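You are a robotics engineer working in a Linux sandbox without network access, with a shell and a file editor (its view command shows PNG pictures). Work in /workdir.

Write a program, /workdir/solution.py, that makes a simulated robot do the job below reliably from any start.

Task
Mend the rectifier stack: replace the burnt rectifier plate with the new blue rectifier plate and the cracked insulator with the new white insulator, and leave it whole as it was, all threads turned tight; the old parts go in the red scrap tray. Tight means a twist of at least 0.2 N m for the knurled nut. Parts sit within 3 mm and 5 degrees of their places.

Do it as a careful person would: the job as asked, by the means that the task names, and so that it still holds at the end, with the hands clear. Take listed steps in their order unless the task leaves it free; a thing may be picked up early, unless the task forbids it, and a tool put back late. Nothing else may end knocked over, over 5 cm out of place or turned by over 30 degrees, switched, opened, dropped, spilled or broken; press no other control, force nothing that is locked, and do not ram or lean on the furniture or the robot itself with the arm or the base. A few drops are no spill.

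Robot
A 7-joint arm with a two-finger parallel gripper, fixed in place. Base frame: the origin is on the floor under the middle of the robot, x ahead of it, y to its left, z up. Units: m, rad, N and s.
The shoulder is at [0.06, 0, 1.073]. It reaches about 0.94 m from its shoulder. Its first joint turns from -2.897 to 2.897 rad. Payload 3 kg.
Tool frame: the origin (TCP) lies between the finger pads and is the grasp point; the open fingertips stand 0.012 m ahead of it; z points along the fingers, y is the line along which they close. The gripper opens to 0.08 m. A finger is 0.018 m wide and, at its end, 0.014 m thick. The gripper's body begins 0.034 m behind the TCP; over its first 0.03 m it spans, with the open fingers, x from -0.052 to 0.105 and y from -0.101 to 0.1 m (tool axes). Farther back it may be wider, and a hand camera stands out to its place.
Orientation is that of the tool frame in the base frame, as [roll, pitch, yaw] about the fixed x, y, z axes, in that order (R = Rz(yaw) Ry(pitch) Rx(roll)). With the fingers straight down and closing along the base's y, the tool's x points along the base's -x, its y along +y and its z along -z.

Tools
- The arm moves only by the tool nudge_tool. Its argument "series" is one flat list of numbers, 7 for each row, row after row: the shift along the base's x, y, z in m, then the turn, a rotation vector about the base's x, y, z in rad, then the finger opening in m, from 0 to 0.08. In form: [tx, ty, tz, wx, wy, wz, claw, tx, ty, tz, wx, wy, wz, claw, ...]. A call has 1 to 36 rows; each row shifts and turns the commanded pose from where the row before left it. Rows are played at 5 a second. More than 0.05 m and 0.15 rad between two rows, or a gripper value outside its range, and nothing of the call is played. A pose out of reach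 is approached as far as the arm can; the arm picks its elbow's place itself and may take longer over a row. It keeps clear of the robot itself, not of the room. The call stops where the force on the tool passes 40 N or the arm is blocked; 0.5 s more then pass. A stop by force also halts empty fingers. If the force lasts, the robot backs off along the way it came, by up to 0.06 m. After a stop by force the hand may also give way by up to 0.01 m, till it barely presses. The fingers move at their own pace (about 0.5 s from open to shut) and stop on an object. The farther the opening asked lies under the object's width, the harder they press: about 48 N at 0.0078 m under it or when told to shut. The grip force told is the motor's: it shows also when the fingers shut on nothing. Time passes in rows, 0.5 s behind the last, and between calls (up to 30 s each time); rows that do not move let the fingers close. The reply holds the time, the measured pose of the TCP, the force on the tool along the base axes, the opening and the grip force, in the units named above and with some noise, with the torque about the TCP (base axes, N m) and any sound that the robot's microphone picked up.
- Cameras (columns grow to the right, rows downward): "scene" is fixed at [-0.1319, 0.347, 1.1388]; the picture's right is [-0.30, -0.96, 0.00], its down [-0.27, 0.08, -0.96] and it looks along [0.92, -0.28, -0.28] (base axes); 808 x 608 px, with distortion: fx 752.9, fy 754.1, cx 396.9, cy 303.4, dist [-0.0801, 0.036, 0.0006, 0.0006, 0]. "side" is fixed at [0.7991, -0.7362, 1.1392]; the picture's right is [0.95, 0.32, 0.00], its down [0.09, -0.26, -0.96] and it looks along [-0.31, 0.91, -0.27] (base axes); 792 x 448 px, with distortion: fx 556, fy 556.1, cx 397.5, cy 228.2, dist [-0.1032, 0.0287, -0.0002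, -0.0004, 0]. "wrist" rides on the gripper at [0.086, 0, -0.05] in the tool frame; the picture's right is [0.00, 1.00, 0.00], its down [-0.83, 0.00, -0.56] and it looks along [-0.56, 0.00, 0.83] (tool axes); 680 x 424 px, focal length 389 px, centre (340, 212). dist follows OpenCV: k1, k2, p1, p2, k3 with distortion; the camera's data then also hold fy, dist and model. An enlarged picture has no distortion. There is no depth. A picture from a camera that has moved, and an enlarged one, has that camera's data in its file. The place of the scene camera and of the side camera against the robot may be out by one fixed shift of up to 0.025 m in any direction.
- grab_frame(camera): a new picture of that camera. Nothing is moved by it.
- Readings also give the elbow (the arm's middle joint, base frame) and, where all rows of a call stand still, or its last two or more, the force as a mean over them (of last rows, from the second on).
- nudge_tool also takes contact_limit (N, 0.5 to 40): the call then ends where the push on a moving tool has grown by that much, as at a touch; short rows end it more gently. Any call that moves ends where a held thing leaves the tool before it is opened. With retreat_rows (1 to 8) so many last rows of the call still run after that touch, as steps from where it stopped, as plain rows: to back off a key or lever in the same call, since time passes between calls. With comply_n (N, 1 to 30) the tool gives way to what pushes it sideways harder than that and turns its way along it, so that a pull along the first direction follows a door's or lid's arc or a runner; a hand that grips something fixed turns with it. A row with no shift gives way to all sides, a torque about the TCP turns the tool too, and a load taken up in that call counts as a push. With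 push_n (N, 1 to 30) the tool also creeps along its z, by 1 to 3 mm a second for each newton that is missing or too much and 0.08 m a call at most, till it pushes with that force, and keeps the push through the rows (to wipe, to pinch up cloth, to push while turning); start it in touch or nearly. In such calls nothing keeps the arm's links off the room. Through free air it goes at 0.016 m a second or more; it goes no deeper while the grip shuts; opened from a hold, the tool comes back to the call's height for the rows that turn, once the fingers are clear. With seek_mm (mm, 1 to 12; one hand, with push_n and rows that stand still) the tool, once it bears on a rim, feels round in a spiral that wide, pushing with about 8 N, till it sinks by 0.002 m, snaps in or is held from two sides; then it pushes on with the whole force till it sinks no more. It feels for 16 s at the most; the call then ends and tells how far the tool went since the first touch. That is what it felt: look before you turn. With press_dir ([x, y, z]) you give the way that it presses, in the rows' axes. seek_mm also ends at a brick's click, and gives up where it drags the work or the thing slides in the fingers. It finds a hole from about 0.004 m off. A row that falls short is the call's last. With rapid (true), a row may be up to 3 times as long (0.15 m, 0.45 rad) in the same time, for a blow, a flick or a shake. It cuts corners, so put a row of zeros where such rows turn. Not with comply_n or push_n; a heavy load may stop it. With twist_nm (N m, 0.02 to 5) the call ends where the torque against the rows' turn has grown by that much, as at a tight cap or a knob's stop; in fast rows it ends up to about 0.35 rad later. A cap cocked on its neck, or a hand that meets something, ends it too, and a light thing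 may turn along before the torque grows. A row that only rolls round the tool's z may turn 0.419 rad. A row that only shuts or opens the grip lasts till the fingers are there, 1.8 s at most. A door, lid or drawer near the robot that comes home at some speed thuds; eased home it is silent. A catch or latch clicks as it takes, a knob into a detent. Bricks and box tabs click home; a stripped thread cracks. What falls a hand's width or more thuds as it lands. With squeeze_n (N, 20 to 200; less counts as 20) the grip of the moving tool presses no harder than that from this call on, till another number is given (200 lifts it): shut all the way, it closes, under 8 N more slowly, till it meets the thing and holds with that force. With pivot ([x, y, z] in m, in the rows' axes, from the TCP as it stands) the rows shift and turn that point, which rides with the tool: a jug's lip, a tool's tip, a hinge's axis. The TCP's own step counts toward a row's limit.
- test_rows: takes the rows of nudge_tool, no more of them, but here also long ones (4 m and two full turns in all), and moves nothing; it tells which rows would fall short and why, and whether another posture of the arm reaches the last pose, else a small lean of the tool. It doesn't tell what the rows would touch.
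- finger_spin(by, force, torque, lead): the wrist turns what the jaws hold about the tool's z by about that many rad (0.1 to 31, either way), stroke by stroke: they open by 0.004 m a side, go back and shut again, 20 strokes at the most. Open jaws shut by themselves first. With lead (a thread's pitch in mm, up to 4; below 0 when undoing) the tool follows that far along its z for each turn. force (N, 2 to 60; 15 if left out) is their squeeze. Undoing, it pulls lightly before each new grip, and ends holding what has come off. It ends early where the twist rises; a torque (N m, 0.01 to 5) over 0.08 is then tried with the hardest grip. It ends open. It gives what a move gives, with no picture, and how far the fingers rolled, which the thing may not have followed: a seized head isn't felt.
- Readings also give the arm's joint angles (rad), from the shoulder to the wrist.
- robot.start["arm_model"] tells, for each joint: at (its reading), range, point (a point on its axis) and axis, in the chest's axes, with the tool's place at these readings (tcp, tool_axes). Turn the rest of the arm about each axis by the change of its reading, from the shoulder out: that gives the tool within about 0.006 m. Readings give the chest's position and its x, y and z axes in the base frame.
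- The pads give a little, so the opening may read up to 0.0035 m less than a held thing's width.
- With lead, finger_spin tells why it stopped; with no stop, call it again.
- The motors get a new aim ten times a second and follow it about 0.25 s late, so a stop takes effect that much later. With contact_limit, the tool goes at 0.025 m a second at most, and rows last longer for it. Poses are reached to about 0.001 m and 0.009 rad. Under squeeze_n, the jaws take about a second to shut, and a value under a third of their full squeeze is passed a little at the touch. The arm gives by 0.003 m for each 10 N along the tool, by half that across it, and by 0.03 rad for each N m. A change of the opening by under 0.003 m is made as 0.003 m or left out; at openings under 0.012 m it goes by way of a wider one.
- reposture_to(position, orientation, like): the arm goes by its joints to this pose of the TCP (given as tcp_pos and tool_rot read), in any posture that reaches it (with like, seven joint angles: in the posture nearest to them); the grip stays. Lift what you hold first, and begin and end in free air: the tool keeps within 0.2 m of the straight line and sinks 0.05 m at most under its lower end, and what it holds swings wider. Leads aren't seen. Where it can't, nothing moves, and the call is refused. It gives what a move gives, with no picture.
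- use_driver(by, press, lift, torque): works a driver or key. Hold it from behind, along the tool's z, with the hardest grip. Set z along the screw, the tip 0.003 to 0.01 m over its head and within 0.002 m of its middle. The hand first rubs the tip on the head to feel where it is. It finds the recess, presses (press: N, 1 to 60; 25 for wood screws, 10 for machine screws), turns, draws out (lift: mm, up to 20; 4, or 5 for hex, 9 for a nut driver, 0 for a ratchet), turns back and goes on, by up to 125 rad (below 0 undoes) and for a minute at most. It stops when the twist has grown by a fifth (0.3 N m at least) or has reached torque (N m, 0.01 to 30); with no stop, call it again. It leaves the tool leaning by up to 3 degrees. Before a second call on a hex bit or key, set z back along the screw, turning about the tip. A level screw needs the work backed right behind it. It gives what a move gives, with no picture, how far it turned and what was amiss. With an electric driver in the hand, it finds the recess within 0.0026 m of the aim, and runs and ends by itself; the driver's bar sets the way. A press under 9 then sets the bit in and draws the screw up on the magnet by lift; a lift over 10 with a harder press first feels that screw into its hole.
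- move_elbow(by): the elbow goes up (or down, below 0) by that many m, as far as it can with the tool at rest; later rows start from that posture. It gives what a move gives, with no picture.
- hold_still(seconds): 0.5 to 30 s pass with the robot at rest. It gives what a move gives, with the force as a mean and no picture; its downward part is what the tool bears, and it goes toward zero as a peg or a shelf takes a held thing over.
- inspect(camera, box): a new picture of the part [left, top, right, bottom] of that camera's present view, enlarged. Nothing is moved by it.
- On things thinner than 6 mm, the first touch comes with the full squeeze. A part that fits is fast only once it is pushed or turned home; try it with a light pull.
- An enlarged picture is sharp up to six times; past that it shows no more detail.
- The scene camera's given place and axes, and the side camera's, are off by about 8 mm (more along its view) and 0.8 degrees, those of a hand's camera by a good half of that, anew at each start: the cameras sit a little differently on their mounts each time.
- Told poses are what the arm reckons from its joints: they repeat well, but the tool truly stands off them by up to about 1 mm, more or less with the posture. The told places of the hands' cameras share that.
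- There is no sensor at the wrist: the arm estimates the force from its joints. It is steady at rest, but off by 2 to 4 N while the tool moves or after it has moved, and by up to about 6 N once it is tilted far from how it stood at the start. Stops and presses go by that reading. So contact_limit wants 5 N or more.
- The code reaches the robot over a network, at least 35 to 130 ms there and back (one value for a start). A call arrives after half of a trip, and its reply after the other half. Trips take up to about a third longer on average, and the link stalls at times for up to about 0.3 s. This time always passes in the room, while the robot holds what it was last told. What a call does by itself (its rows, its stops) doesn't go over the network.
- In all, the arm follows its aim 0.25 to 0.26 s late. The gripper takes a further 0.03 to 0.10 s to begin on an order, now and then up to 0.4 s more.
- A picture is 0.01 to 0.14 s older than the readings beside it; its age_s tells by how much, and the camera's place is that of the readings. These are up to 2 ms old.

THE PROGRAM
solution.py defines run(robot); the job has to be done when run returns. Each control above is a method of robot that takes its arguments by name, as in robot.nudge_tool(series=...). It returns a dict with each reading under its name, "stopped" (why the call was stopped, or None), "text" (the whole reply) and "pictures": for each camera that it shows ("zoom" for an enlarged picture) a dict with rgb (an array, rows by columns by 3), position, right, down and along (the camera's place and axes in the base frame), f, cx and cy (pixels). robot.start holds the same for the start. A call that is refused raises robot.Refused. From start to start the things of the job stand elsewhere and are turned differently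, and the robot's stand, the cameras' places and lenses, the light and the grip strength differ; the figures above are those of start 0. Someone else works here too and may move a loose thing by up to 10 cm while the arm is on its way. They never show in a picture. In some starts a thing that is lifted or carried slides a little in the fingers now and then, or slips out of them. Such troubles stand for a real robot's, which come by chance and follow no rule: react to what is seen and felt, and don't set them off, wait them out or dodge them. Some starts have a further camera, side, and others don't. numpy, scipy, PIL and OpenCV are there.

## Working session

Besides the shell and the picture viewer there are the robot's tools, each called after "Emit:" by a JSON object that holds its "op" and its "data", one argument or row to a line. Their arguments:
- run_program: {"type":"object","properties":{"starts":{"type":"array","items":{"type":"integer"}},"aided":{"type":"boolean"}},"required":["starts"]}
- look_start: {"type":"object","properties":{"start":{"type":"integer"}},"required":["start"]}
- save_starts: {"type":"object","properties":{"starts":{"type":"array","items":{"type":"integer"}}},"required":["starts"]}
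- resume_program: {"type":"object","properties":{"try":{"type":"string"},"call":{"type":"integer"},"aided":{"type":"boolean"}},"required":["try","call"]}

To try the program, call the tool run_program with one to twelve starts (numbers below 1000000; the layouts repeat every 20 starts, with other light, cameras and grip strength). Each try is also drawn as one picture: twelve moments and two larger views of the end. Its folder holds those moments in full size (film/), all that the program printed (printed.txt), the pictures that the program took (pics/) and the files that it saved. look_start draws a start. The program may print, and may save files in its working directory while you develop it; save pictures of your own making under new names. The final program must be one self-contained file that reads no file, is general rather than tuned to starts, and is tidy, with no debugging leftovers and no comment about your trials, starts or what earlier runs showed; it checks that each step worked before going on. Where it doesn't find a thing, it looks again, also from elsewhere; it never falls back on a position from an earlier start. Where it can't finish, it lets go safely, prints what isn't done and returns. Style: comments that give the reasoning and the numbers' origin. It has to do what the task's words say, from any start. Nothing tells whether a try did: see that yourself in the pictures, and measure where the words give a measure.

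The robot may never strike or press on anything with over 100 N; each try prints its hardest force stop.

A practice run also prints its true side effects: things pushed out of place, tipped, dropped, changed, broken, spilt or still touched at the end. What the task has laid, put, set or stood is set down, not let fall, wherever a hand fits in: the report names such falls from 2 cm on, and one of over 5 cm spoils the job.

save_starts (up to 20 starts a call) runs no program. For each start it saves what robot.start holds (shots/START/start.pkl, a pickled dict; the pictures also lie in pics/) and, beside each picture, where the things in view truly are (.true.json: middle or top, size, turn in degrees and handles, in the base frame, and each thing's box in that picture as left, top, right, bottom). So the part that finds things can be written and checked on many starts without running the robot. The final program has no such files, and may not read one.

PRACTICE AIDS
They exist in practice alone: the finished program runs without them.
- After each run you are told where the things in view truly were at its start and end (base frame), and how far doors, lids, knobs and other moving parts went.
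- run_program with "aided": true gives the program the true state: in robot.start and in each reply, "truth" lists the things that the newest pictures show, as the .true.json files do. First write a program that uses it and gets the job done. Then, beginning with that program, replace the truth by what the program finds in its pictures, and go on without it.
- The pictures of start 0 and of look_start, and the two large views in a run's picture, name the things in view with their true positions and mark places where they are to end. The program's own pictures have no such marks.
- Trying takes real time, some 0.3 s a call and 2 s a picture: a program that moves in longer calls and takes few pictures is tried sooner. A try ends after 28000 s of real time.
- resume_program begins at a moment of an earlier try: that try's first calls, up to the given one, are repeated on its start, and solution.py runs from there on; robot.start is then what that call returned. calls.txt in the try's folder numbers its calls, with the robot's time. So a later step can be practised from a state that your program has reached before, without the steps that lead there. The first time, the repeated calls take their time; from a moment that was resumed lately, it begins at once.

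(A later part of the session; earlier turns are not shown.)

```bash
cd /workdir && ls && cat t33.py && cat t32.py && wc -l src/*
```

```text
S.py
build.py
e1.py
e2.py
e3.py
e4.py
e5.py
e6.py
ed.py
explib.py
final_a.py
final_b.py
io_.py
lay.py
lg.sh
mont.py
o.txt
o0
o1
o1.txt
o2.txt
pics
pr.sh
rp.py
runs
shots
solution.py
sp.sh
src
src_017
src_018
src_bak1
start0
t1.py
t10.py
t11.py
t12.py
t13.py
t14.py
t15.py
t16.py
t17.py
t18.py
t19.py
t2.py
t20.py
t21.py
t22.py
t23.py
t24.py
t25.py
t26.py
t27.py
t28.py
t29.py
t3.py
t30.py
t31.py
t32.py
t33.py
t4.py
t5.py
t6.py
t7.py
t8.py
t9.py
tw.py
v
vis0.py
x1.py
x2.py
x3.py
x4.py
x5.py
x6.py
from t32 import *
for run in sys.argv[1:]:
    t=logtext(run); h=[nums(x)[1] for x in re.findall(r'in hand (?:upper blue plate|new blue plate|white insulator|copper spacer) \[(.*?)\]',t)]
    tip=re.findall(r'stack plate \[(.*?)\].*\n.*stack tip \[(.*?)\] (\S+)',t); d=[(nums(b)-nums(a))[:2] for a,b,k in tip if float(k)>.45 and nums(a)[2]<80]
    y=np.radians(float(re.search(r'unit yaw (\S+)',t)[1]))
    wide,close,m0,miss0,m,top,miss=cal(run); cs=[View(p,m) for p in close]
    s=[size(v,PLATE_RIM,top+(PLATE_TOPS[2]-NUT_TOP)*UP) for v in cs]
    print('%5.2f'%np.mean(s),run,'in hand %.2f'%np.median(h),'tip-plate %.2f'%(np.median(d,0)@heading(y)[:2]),'top %.1f'%(top[2]*1e3),'seeks',t.count('seek_'),flush=True)
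from rp import *
import glob,sys,S as M
M.dbg=lambda *a:None
def survey_pics(run):
    F=sorted(glob.glob(f'runs/{run}/pics/*.png')); F=[f for f in F if '/000_' not in f and ('wrist' in f or 'zoom' in f)]
    z=[i for i,f in enumerate(F) if 'zoom' in f][:4]
    return [load(F[i]) for i in [z[0]-3,z[0]-2]+[i-1 for i in z]],[load(F[i]) for i in z]
def cal(run):
    wide,close=survey_pics(run); cs=[View(p) for p in close]
    top,_=meet([v.place for v in cs],[v.rays(v.size/2.) for v in cs]); top[2]=.8665; marks=[]
    for reach in (.012,.005):
        m,_=calibrate(wide,marks); cs=[View(p,m) for p in close]; fits=[fit_level(v,NUT,top,reach) for v in cs]
        marks=[(v.picture,v.project(p)) for v,(p,_) in zip(cs,fits)]; top,miss=meet([v.place for v in cs],[p-v.place for v,(p,_) in zip(cs,fits)])
        if reach>.01: m0,miss0=m,miss
    return wide,close,m0,miss0,m,top,miss
def size(v,sh,g):
    p,_=fit_level(v,sh,g,.004); ds=np.arange(-7,8.1,1); sc=np.array([fit_level(v,sh,v.slide_to(p,p[2]+d*MM))[1] for d in ds]); w=np.maximum(sc-sc.max()+.04,0); return float(round(w@ds/w.sum(),1))
if __name__=='__main__':
  for run in sys.argv[1:]:
    wide,close,m0,miss0,m,top,miss=cal(run); cs=[View(p,m) for p in close]
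    print(run,'z %.1f %.1f miss %.1f %.1f top %.1f'%(m0[2]*1e3,m[2]*1e3,miss0*1e3,miss*1e3,top[2]*1e3),[size(v,PLATE_RIM,top+(PLATE_TOPS[2]-NUT_TOP)*UP) for v in cs],[size(v,NUT,top) for v in cs],flush=True)
  202 src/a_head.py
  373 src/b_vision.py
  217 src/c_arm.py
  783 src/d_job.py
   71 src/dbg.py
 1646 total
```

```bash
cd /workdir && cat src/a_head.py src/b_vision.py
```

```text
"""Mend the rectifier stack.

The stack is taken apart down to the burnt plate; the old parts go into the scrap tray and the good
ones onto bare bench. Then it is built up again with the new parts and the nut is turned tight.
Every part is looked for just before it is gripped and looked at again after it is let go, so a
part that was moved or has slipped is found and fetched anew.

Lengths are in metres and angles in radians, except in tables that are marked as millimetres.
"""
import itertools
from contextlib import suppress
from dataclasses import dataclass
from functools import cache, cached_property

import cv2
import numpy as np
from scipy.ndimage import distance_transform_edt, map_coordinates
from scipy.optimize import least_squares, minimize
from scipy.spatial.transform import Rotation

MM = 1e-3
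TURN = 2 * np.pi
UP = np.array([0.0, 0.0, 1.0])
LEVEL = np.cos(np.radians(8))  # a part that seems tilted by less than this lies flat


class Mishap(Exception):
    """A step went wrong in a way that another attempt may put right."""


class Unfinished(Exception):
    """The job cannot go on."""


# ------------------------------------------------------------------------------------------------
# The things of the job. Their sizes and colours are measured in enlarged pictures of them.
# ------------------------------------------------------------------------------------------------

class Shape:
    """A round thing. Its profile runs from the bore over the top, down the rim and back underneath,
    as pairs of radius and height (0 at the top) in millimetres; each inner corner shows as a circle."""

    def __init__(self, *profile):
        self.profile = np.array(profile) * MM
        radii, heights = self.profile.T
        self.radius, self.height = radii.max(), -heights.min()
        self.rim = -heights[radii > self.radius - MM].min()  # the height of its widest stretch
        self.hub = radii[heights < -self.rim].max(initial=0.0)  # the radius of what is under that
        self.circles = [r for r, z in self.profile[1:-1] if z > -MM]

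    def depth(self, tilt):
        """How far its lowest point lies under the middle of its top when it is tilted that much."""
        return (self.profile @ [abs(np.sin(tilt)), -np.cos(tilt)]).max()


def disc(radius, height, chamfer, painted=(), bore=4.35):
    """The profile of a chamfered ring as far as the foot of its rim."""
    top = [(r, 0) for r in (bore + chamfer, *painted, radius - chamfer)]
    return [(bore, -height), (bore, -chamfer), *top, (radius, -chamfer), (radius, chamfer - height),
            (radius - chamfer, -height)]


NUT = Shape((3.35, -10), (3.35, 0), (11.6, 0), (12.3, -0.7), (12.3, -9.3), (11.6, -10),
            (7.7, -10), (7.7, -14.5), (7.2, -15), (4, -15), (3.35, -14.3), (3.35, -10))
STUD_END = Shape((0, 0), (1.95, 0), (3, -1.05), (3, -12))  # the bare thread over the sleeve
INSULATOR = Shape(*disc(15, 8, 0.5))
SPACER = Shape(*disc(11, 8, 0.5))  # the lug's ring has the same shape
BLUE_PLATE = Shape(*disc(27, 2, 0.3, painted=(11.2, 20)), (11, -2), (11, -9), (4.35, -9), (4.35, -8))
BURNT_PLATE = Shape(*disc(27, 2, 0.3), *BLUE_PLATE.profile[-4:] / MM)
PLATE_RIM = Shape(*disc(27, 2, 0.3)[2:])  # what shows of a plate with parts on top of it

# Heights over the bench.
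NUT_TOP = 126.5 * MM
STUD_TOP = 124.3 * MM
PLATE_TOPS = np.array([61.3, 78.3, 95.3]) * MM  # the plates that can be the uppermost one
PITCH = 1.0 * MM  # M6
NUT_TURNS = 6.5  # from the start of its thread to its seat

# Boxes round the stud, as seen from the unit's front: left, right, front, back, top.
UNIT_BASE = np.array([-120, 40.5, -47, 47, 18]) * MM
TRANSFORMER = np.array([-116, -56.5, -35.7, 35.7, 53.5]) * MM
COIL = np.array([-106, -66, -26, 26, 70]) * MM
PLATES = np.array([-27, 27, -27, 27, 112]) * MM
TABS = np.array([-8, 8, -38, 0, 101]) * MM
STUD = np.array([-12, 12, -12, 12, 127]) * MM  # with the nut
# The lug's tab, likewise round the top of its ring.
LUG_SLEEVE = np.array([-4.4, 4.4, -36.8, -23, -2.7]) * MM
LUG_NECK = np.array([-3, 3, -23, -11, -3.4]) * MM
# The boxes whose top edges show how the unit and the lug are turned.
UNIT, LUG_TAB = (UNIT_BASE, TRANSFORMER), (LUG_SLEEVE, LUG_NECK)
# The tray's floor and walls round its middle; it is long from front to back.
TRAY_FLOOR = np.array([-47, 47, -77, 77, 4]) * MM
TRAY_WALLS = np.array([[-50, -47, -80, 80, 28], [47, 50, -80, 80, 28],
                       [-50, 50, -80, -77, 28], [-50, 50, 77, 80, 28]]) * MM


@dataclass(eq=False)
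class Part:
    name: str
    shape: Shape
    seat: float  # height of its top over the bench when it sits in the stack
    hue: tuple  # log red/green and log blue/green, less those of the bench top
    stacked: bool = True  # whether it is on the stud
    top: np.ndarray = None  # middle of its top face where it lies loose and is known
    axis: tuple = (0, 0, 1)  # the way that face is turned
    yaw: float = None  # the lug only: the direction from its tab to its ring

    @property
    def fallen(self):
        return self.axis[2] < 1

    @property
    def on_edge(self):
        return abs(self.axis[2]) < 0.7

    @property
    def middle(self):
        return self.top - np.multiply(self.axis, self.shape.height / 2)

    @property
    def hub_up(self):
        """Whether it is a plate that lies on its face, too thin to be taken by the rim."""
        return self.axis[2] < -0.9 and self.shape.rim < 3 * MM

    @property
    def width(self):
        """Between the fingers."""
        return 2 * (self.shape.hub if self.hub_up else self.shape.radius)

    @property
    def tipped_to(self):
        return np.arctan2(self.axis[1], self.axis[0])

    def tilt(self, yaw):
        """How far it is tipped over towards yaw."""
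        return np.arctan2(heading(yaw) @ self.axis, self.axis[2])


# ------------------------------------------------------------------------------------------------
# Geometry
# ------------------------------------------------------------------------------------------------

def unit(vectors):
    return vectors / np.linalg.norm(vectors, axis=-1, keepdims=True)


def wrap(angle):
    return (angle + np.pi) % (2 * np.pi) - np.pi


def heading(yaw):
    """The level direction(s) at that angle from the base's x."""
    return np.stack([np.cos(yaw), np.sin(yaw), np.zeros_like(yaw)], -1)


def facing(yaw):
    """Rows: right, back and up for someone who looks towards yaw."""
    return np.array([heading(yaw - np.pi / 2), heading(yaw), UP])


def circle(count):
    return heading(np.arange(count) * TURN / count)


def tipped(axis):
    """A rotation matrix that takes the vertical to axis."""
    return Rotation.from_euler("ZY", [np.arctan2(axis[1], axis[0]), np.arccos(axis[2])]).as_matrix()


def at_height(point, z):
    return np.array([point[0], point[1], z])


def apart(a, b):
    """Distance as seen from above."""
    return np.linalg.norm((a - b)[..., :2], axis=-1)


def level_grid(centre, reach, cell):
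    steps = np.arange(-round(reach / cell), round(reach / cell) + 1) * cell
    x, y = np.meshgrid(steps, steps)
    return centre + np.stack([x, y, np.zeros_like(x)], -1)


def beside(box, points):
    """How far points, in the box's axes, lie outside its footprint (negative inside)."""
    x, y = points[..., 0], points[..., 1]
    return np.maximum(np.maximum(box[0] - x, x - box[1]), np.maximum(box[2] - y, y - box[3]))


def meet(origins, directions):
    """The point nearest to all of these lines of sight, and the distance of the worst one."""
    across = np.array([np.eye(3) - np.outer(d, d) for d in unit(np.array(directions))])
    point = np.linalg.lstsq(across.sum(0), np.einsum("nij,nj->i", across, origins), rcond=None)[0]
    return point, np.linalg.norm(np.einsum("nij,nj->ni", across, point - origins), axis=1).max()


def hand(yaw, lean=0.0):
    """Fingers down and the camera looking towards yaw; a positive lean lifts the camera's side."""
    return Rotation.from_euler("ZY", [yaw, np.pi + lean])


# ------------------------------------------------------------------------------------------------
# Pictures
# ------------------------------------------------------------------------------------------------

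def tint(rgb):
    """Log red/green, log blue/green and half the log brightness. Light and colour cast only add a
    constant to these; the 8 grey levels keep the grain of dark pixels from counting."""
    log = np.log(np.asarray(rgb, np.float32) + 8)
    return np.stack([log[..., 0] - log[..., 1], log[..., 2] - log[..., 1], log[..., 1] / 2], -1)


class View:
    """A picture and its camera. mount corrects the told pose: shift and turn in the camera's axes."""

    def __init__(self, picture, mount=np.zeros(6)):
        told = Rotation.from_matrix(np.array([picture[k] for k in ("right", "down", "along")]).T)
        self.picture, self.mount = picture, mount
        self.rgb = np.asarray(picture["rgb"])
        self.size = np.array(self.rgb.shape[1::-1])
        self.place = np.array(picture["position"]) + told.apply(mount[:3])
        self.axes = (told * Rotation.from_rotvec(mount[3:])).as_matrix()
        self.focal = np.array([picture["f"], picture.get("fy") or picture["f"]], float)
        self.centre = np.array([picture["cx"], picture["cy"]]) - 0.5  # told from the pixel's corner
        self.k1, self.k2 = (0, 0) if picture.get("dist") is None else picture["dist"][:2]

    def shrunk(self, factor):
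        scaled = {key: self.picture[key] * factor for key in ("f", "fy", "cx", "cy") if self.picture.get(key)}
        rgb = cv2.resize(self.rgb, None, fx=factor, fy=factor, interpolation=cv2.INTER_AREA)
        return View({**self.picture, **scaled, "rgb": rgb}, self.mount)

    def bulge(self, xy):
        r2 = np.minimum((xy ** 2).sum(-1, keepdims=True), 1.0)
        return 1 + self.k1 * r2 + self.k2 * r2 ** 2

    def project(self, points):
        local = (points - self.place) @ self.axes
        xy = local[..., :2] / np.maximum(local[..., 2:], MM)
        return xy * self.bulge(xy) * self.focal + self.centre

    def rays(self, pixels):
        seen = xy = (pixels - self.centre) / self.focal
        for _ in range(3):
            xy = seen / self.bulge(xy)
        return unit(np.concatenate([xy, np.ones_like(xy[..., :1])], -1) @ self.axes.T)

    def slide_to(self, points, z):
        """The points at height z that look the same from here."""
        sight = points - self.place
        return self.place + sight * (z - self.place[2]) / np.minimum(sight[..., 2:], -MM)

    def shows(self, points):
        pixels = self.project(points)
        return ((pixels >= 0) & (pixels <= self.size - 1)).all(-1)

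    def sample(self, layer, grid):
        return cv2.remap(layer, self.project(grid).astype(np.float32), None, cv2.INTER_LINEAR,
                         borderMode=cv2.BORDER_REPLICATE)

    @cached_property
    def tints(self):
        return tint(cv2.GaussianBlur(self.rgb, (0, 0), 1.0))

    @cached_property
    def edges(self):
        return edge_field(self.rgb)

    def edge_match(self, points, tangents):
        """For each point: near 1 on an edge along its tangent, near -1 on one across, and 0 where
        there is none or the picture has ended."""
        pixels = self.project(points)
        step = unit(self.project(points + 0.1 * MM * tangents) - pixels)
        field = map_coordinates(self.edges, np.moveaxis(pixels[..., ::-1], -1, 0), order=1)
        return (field * (step[..., 1] + 1j * step[..., 0]) ** 2).real


def edge_field(rgb):
    """Edges as complex numbers. The angle is doubled, so it does not matter which side is darker;
    the size levels off at 1 well above the grain (2.5 grey levels a pixel)."""
    smooth = cv2.GaussianBlur(rgb.astype(np.float32), (0, 0), 1.2)
    slope = (cv2.Sobel(smooth, -1, 1, 0) + 1j * cv2.Sobel(smooth, -1, 0, 1)) / 8
    strength = np.sqrt((abs(slope) ** 2).sum(-1)) + 1e-6
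    return (slope ** 2).sum(-1) / strength / (strength + 2.5)


def sketch_stack(steepness):
    """The whole stack as seen from a direction whose sine of elevation is steepness: offsets to the
    right and up from the middle of its top plate, 3 mm apart, and the tints there."""
    teal, steel, soot = (62, 112, 120), (120, 100, 78), (38, 27, 21)
    copper, brass, beige = (95, 40, 14), (140, 90, 18), (105, 78, 52)
    drums = [(10.5, 28, 36, (80, 52, 12))]  # radius, foot and top in millimetres, colour
    for foot, rim, face in ((36, teal, steel), (53, teal, steel), (70, soot, soot), (87, teal, steel)):
        drums += [(27, foot + 6, foot + 9, rim), (20, foot + 9, foot + 9, face),
                  (11, foot + 9, foot + 20, copper)]
    drums[-1:] = [(10.5, 96, 104, brass), (15, 104, 112, beige), (12.3, 117, 127, brass)]
    canvas = np.zeros((140, 60, 3), np.uint8)
    for radius, foot, top, colour in drums:
        for z in range(foot, top + 1):
            middle = (30, 60 - (z - 96) * np.sqrt(1 - steepness ** 2))
            cv2.ellipse(canvas, (middle, (2 * radius, 2 * radius * steepness), 0), colour, -1)
    rows, columns = 3 * np.array(np.nonzero(canvas[::3, ::3].any(-1)))
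    return np.stack([columns - 30, 60 - rows], -1) * MM, tint(canvas[rows, columns])


def spot_stack(view, seen_from=None):
    """Where the stack's top plate roughly is, and how well the sketch correlates there.

    seen_from, another camera's place and its guess, keeps the search within 5 cm of that line of
    sight, away from the stacks drawn on the leaflet."""
    red = view.tints[..., 0]
    teal = (red < 0) & (cv2.morphologyEx(-red, cv2.MORPH_TOPHAT, np.ones((25, 25))) > 0.3)
    rows, columns = np.nonzero(cv2.dilate(teal.astype(np.uint8), np.ones((51, 51)))[::2, ::2])
    if not len(rows):
        return None, 0.0
    ahead = view.place + view.rays(2.0 * np.stack([columns, rows], -1))
    # Work benches are 0.65 to 0.85 m high.
    points = np.vstack([view.slide_to(ahead, z + PLATE_TOPS[-1]) for z in np.arange(0.65, 0.86, 0.02)])
    if seen_from:
        place, guess = seen_from
        points = points[np.linalg.norm(np.cross(points - place, unit(guess - place)), axis=1) < 0.05]
    twelfths = np.round(12 * unit(view.place - points)[:, 2])
    found = [(None, 0.0)]
    for twelfth in np.unique(twelfths[twelfths > 0]):
        offsets, model = sketch_stack(twelfth / 12)
        model = unit((model - model.mean(0)).ravel())
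        alike = points[twelfths == twelfth]
        for batch in np.array_split(alike, len(alike) // 2000 + 1):
            sight = unit(batch - view.place)
            right = unit(np.cross(sight, UP))
            pixels = view.project(batch)[:, None]
            spans = view.project(batch[:, None] + MM * np.stack([right, np.cross(right, sight)], 1))
            spots = (pixels + offsets / MM @ (spans - pixels)).astype(np.float32)
            seen = cv2.remap(view.tints, spots, None, cv2.INTER_NEAREST, borderMode=cv2.BORDER_REPLICATE)
            seen = (seen - seen.mean(1, keepdims=True)).reshape(len(batch), -1)
            # The added variance keeps plain patches from correlating by chance.
            scores = seen @ model / np.sqrt((seen ** 2).sum(1) + 0.01 * len(offsets))
            found.append((batch[scores.argmax()], scores.max()))
    return best(found)


def calibrate(pictures, marks):
    """The hand camera's mount error, and the places of the features that gave it.

    The camera sits some 4 mm off its told place, while a part has 0.35 mm of play on the stud. The
    right correction is the one that makes the two rays to each matched feature cross. Far features
    hardly tell a shift from a turn, so marks, pairs of a picture and the pixel of one near point,
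    count tenfold."""
    sift = cv2.SIFT_create(2000, contrastThreshold=0.02, enable_precise_upscale=True)
    features = [sift.detectAndCompute(cv2.cvtColor(p["rgb"], cv2.COLOR_RGB2GRAY), None) for p in pictures]
    usable = [i for i, (keys, _) in enumerate(features) if len(keys) > 1]
    pairs = []
    for i, j in itertools.combinations(usable, 2):
        matches = [a for a, b in cv2.BFMatcher().knnMatch(features[i][1], features[j][1], k=2)
                   if a.distance < 0.7 * b.distance]
        pixels = [(features[i][0][m.queryIdx].pt, features[j][0][m.trainIdx].pt) for m in matches]
        pairs.append((i, j, np.reshape(pixels, (-1, 2, 2))))

    def misses(mount):
        views = [View(p, mount) for p in pictures]
        for i, j, pixels in pairs:
            a, b = views[i].rays(pixels[:, 0]), views[j].rays(pixels[:, 1])
            normals = np.cross([a, b], unit(views[j].place - views[i].place))
            yield views[i].focal[0] * (normals[0] * b).sum(1) / np.sqrt((normals ** 2).sum((0, 2)))

    def mark_misses(mount):
        views = [View(picture, mount) for picture, _ in marks]
        rays = np.array([view.rays(pixel) for view, (_, pixel) in zip(views, marks)])
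        places = np.array([view.place for view in views])
        return 10 * pictures[0]["f"] * (unit(meet(places, rays)[0] - places) - rays)

    mount = np.zeros(6)
    for gate in (30, 4, 1):  # in pixels: false matches drop out as the fit gets better
        pairs = [(i, j, pixels[abs(miss) < gate]) for (i, j, pixels), miss in zip(pairs, misses(mount))]
        if sum(len(pixels) for _, _, pixels in pairs) < 60:
            raise Mishap("too few features are in view to calibrate the hand camera")
        mount = least_squares(lambda m: np.concatenate(list(misses(m))), mount, loss="cauchy",
                              f_scale=gate / 4, x_scale=3 * MM).x
    if marks:
        mount = least_squares(lambda m: np.concatenate([*misses(m), *mark_misses(m)]), mount, x_scale=3 * MM).x
    dbg("mount", mount * 1e3, np.concatenate(list(misses(mount))).std())  #DBG
    views = [View(p, mount) for p in pictures]
    return mount, np.array([meet([views[i].place, views[j].place], [views[i].rays(a), views[j].rays(b)])[0]
                            for i, j, pixels in pairs for a, b in pixels])


def find_slope(points):
    """The steep plane that most of the points lie in (a point and the upward normal), or None."""
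    plane, most = None, 40  # fewer points than that may share a plane by chance
    if len(points) > most:
        for a, b, c in np.random.default_rng(0).choice(points, (500, 3)):
            normal = np.cross(b - a, c - a)
            if np.linalg.norm(normal) > 1e-4:
                normal = unit(normal) * np.sign(normal[2])
                count = (abs((points - a) @ normal) < 2 * MM).sum()
                if count > most and normal[2] < 0.9:
                    plane, most = (a, normal), count
    return plane


def find_rings(view, shape, centre, reach):
    """Places at centre's height, within reach of it, that show the circles of the shape's top; the
    most distinct one comes first."""
    cell = max(0.3 * MM, 0.7 * np.linalg.norm(centre - view.place) / view.focal[0])
    around = level_grid(np.zeros(3), shape.radius + 2 * cell, cell)
    margin = len(around) // 2
    grid = level_grid(centre, reach + margin * cell, cell)
    field = edge_field(view.sample(view.rgb, grid)) * view.shows(grid)
    circles = [np.clip(1 - abs(apart(around, 0) - r) / cell, 0, 1) for r in shape.circles]
    model = np.mean([c / c.sum() for c in circles], 0) * np.exp(2j * np.arctan2(around[..., 1], around[..., 0]))
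    match = sum(cv2.matchTemplate(half(field).astype(np.float32), half(model).astype(np.float32), cv2.TM_CCORR)
                for half in (np.real, np.imag))
    return peaks(grid[margin:-margin, margin:-margin], match, 0.1, margin)


def find_colour(view, hue, wood, centre, reach):
    """Likewise the places whose hue, over some 8 mm, is nearer to the one given than to the bench's."""
    grid = level_grid(centre, reach, MM)
    off = np.linalg.norm(view.sample(view.tints, grid)[..., :2] - wood - hue, axis=-1) / np.linalg.norm(hue)
    like = np.maximum(1 - off, 0) * view.shows(grid)
    # Taking off the wider surroundings leaves only patches as small as a part.
    return peaks(grid, cv2.GaussianBlur(like, (0, 0), 4) - cv2.GaussianBlur(like, (0, 0), 25), 0.2, 25)


def peaks(grid, scores, least, span):
    """The places that score highest within span cells and over least, the best one first."""
    highest = (scores == cv2.dilate(scores, np.ones((span, span)))) & (scores > least)
    return grid[highest][np.argsort(-scores[highest])]


def outline(view, shape, top, axis=UP):
    """The shape's circles where the camera can see them: offsets from top, tangents and weights.
    A silhouette counts twice as much as a crease between two faces that both show."""
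    turn, out = tipped(axis), circle(64)
    radii, heights = shape.profile.T[..., None, None]
    offsets = radii[1:-1] * out + heights[1:-1] * UP
    normals = np.diff(radii, axis=0) * UP - np.diff(heights, axis=0) * out
    sight = unit((view.place - top) @ turn - offsets)
    faces = sum((n * sight).sum(-1) > 0 for n in (normals[:-1], normals[1:]))
    offsets, sight, faces = (each[faces > 0] for each in (offsets, sight, faces))
    # A point is hidden if its line of sight cuts one of the body's slices, which are 1 mm apart.
    depths = np.arange(MM, shape.height - MM / 2, MM)[:, None]
    ways = -(depths + offsets[:, 2]) / sight[:, 2]
    inside = apart(offsets + ways[..., None] * sight, 0) < np.where(depths < shape.rim, shape.radius, shape.hub)
    seen = ~(inside & (ways > 0)).any(0)
    tangents = unit(np.cross(UP, offsets[seen]))
    weights = np.linalg.norm(np.cross(tangents, sight[seen]), axis=1) / faces[seen]
    offsets = offsets[seen]
    if abs(axis[2]) < 0.9:  # on its side, the rim's two straight flanks count too, and the nut's flutes
        towards = out @ unit(at_height(sight.mean(0), 0))
        flanks = shape.radius * out[(towards > -0.05) & ((towards < 0.05) | (shape is NUT))]
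        lines = np.vstack([flanks - share * shape.rim * UP for share in (0.25, 0.5, 0.75)])
        offsets, tangents = np.vstack([offsets, lines]), np.vstack([tangents, np.tile(UP, (len(lines), 1))])
        weights = np.append(weights, np.full(len(lines), 0.25 * weights.sum() / len(lines)))
    return offsets @ turn.T, tangents @ turn.T, weights


def best_outline(view, shape, tops, axis=UP):
    """The one of these nearby places where the shape's outline lies best on edges, and its match.
    Up to half of the outline may lie outside the picture without lowering that."""
    tops = np.reshape(tops, (-1, 3))
    offsets, tangents, weights = outline(view, shape, tops.mean(0), axis)
    shown = max(weights @ view.shows(tops.mean(0) + offsets), weights.sum() / 2)
    match = view.edge_match(tops[:, None] + offsets, tangents) @ weights / shown
    return tops[match.argmax()], match.max()


def best(fits):
    """Of results that end in their match, the one that matches best."""
    return max(fits, key=lambda fit: fit[-1])


def climb(match, count):
    """The nearest peak of a function of count numbers, scaled like millimetres, and its height."""
    simplex = np.vstack([np.zeros(count), 0.2 * np.eye(count)])
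    found = minimize(lambda x: -match(x), simplex[0], method="Nelder-Mead",
                     options={"initial_simplex": simplex, "xatol": 0.01, "fatol": 1e-3})
    return found.x, -found.fun


# An outline matches by 0.5 to 0.85 where the thing is, and by under 0.3 on anything else.
SEEN = 0.36
SURE = 0.58  # a part that lies upside down matches the upright outline by up to 0.53


def fit_level(view, shape, guess, reach=0.0, axis=UP):
    """The top of a shape that lies at the height of guess, and its outline's match."""
    rings = find_rings(view, shape, guess, reach)[:2] if reach else []
    grids = [level_grid(start, 1.2 * MM, 0.2 * MM) for start in (guess, *rings)]
    top, _ = best(best_outline(view, shape, grid, axis) for grid in grids)
    shift, match = climb(lambda x: best_outline(view, shape, top + MM * np.append(x, 0), axis)[1], 2)
    return top + MM * np.append(shift, 0), match


def fit_held(view, shape, guess, hinge):
    """The top of a shape in the fingers, its tilt about the line between the pads, and its match.
    Its distance follows from the size it appears in."""
    top, _ = best(fit_level(view, shape, guess - slide * MM * UP, 8 * MM) for slide in np.arange(-1.5, 7, 1.5))
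    # A unit of each of the four numbers moves the outline by about a millimetre.
    shifts = MM * np.array([[1, 0, 0], [0, 1, 0], 0.07 / shape.radius * unit(top - view.place)])
    turn = MM / shape.radius
    x, match = climb(lambda x: best_outline(view, shape, top + x[:3] @ shifts,
                                            unit(UP + x[3] * turn * np.cross(hinge, UP)))[1], 4)
    return top + x[:3] @ shifts, np.arctan(x[3] * turn), match


def fit_fallen(view, shape, guess, ground):
    """The top, axis and match of a shape that lies on the ground at any tilt, near the line of sight
    to guess. By itself a part rests flat, on its side or (the nut) on the edges of rim and hub, so
    other tilts have to match better."""
    rests = np.radians([0, 50, 90, 180])

    def match(picture, places, axis):
        half, tilt = axis * shape.height / 2, np.arccos(axis[2])
        middles = view.slide_to(places, ground + shape.depth(tilt) - half[2])
        top, score = best_outline(picture, shape, middles + half, axis)
        return top - half, axis, score - min(0.6 * abs(rests - tilt).min(), 0.1)

    def refine(picture, middle, axis):
        tips = MM / shape.radius * tipped(axis).T[:2]  # two ways across the axis

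        def moved(x):
            return match(picture, middle + MM * np.append(x[:2], 0), unit(axis + x[2:] @ tips))
        return moved(climb(lambda x: moved(x)[2], 4)[0])

    # At half a millimetre a pixel, the edges are as wide as the steps of the first search.
    coarse = view.shrunk(min(np.linalg.norm(guess - view.place) / view.focal[0] / (0.5 * MM), 1))
    places, fits = level_grid(guess, 0.8 * shape.radius, 1.4 * MM), []
    for tilt in np.radians(range(0, 181 if shape.hub else 91, 15)):
        axes = np.sin(tilt) * circle(round(23 * np.sin(tilt)) + 1) + np.cos(tilt) * UP
        for sector in np.array_split(axes, len(axes) // 8 + 1):
            fit = best(match(coarse, places, axis) for axis in sector)
            fits.append(refine(view, *refine(coarse, *fit[:2])[:2]))
    middle, axis, score = best(fits)
    return middle + axis * shape.height / 2, axis, score


def fit_yaw(views, boxes, origin):
    """The yaw about origin at which the top edges of the boxes match best, and that match."""
    points, tangents = [], []
    for left, right, front, back, top in boxes:
        corners = np.array([[left, front, top], [right, front, top], [right, back, top], [left, back, top]])
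        for a, b in zip(corners, np.roll(corners, 1, 0)):
            along = np.linspace(a, b, round(apart(a, b) / MM))[1:-1]
            points += list(along)
            tangents += [unit(b - a)] * len(along)
    yaws = np.radians(np.arange(-180, 180, 0.25))
    points, tangents = np.array(points), np.array(tangents)
    match = [np.mean([view.edge_match(origin + points @ axes, tangents @ axes) for view in views])
             for axes in map(facing, yaws)]
    return yaws[np.argmax(match)], max(match)


def find_tray(view, centre, wood):
    """The middle and yaw of the red tray on the bench round centre, or None unless all of it shows."""
    cell, height = 1.5 * MM, TRAY_WALLS[0, 4]
    grid = level_grid(centre + UP * height / 2, 0.4, cell)
    shown = view.shows(grid)
    red = shown & (view.sample(view.tints, grid)[..., 0] - wood[0] > 0.5)  # the tray is 1.1 redder
    red = cv2.morphologyEx(red.astype(np.uint8), cv2.MORPH_OPEN, np.ones((3, 3)))
    border = cv2.dilate((~shown).astype(np.uint8), np.ones((3, 3)))
    for contour in cv2.findContours(red, cv2.RETR_EXTERNAL, cv2.CHAIN_APPROX_NONE)[0]:
        middle, sides, angle = cv2.minAreaRect(contour)
        cut_off = border[contour[:, 0, 1], contour[:, 0, 0]].sum() > 10
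        if not cut_off and 0.09 < min(sides) * cell < 0.135 and 0.15 < max(sides) * cell < 0.2:
            dbg("tray", np.array(sides) * cell)  #DBG
            middle = grid[0, 0] + np.append(middle, 0) * cell
            yaw = np.radians(angle + (0 if sides[0] > sides[1] else 90))
            # Seen at a slant, the far rim sticks out more than the near foot; take that off.
            corners = np.array(list(itertools.product(TRAY_FLOOR[:2], TRAY_FLOOR[2:4], (-height / 2, height / 2))))
            seen = (view.slide_to(middle + corners @ facing(yaw), middle[2]) - middle) @ facing(yaw).T
            return at_height(middle - (seen.min(0) + seen.max(0)) / 2 @ facing(yaw), centre[2]), yaw
    return None
```

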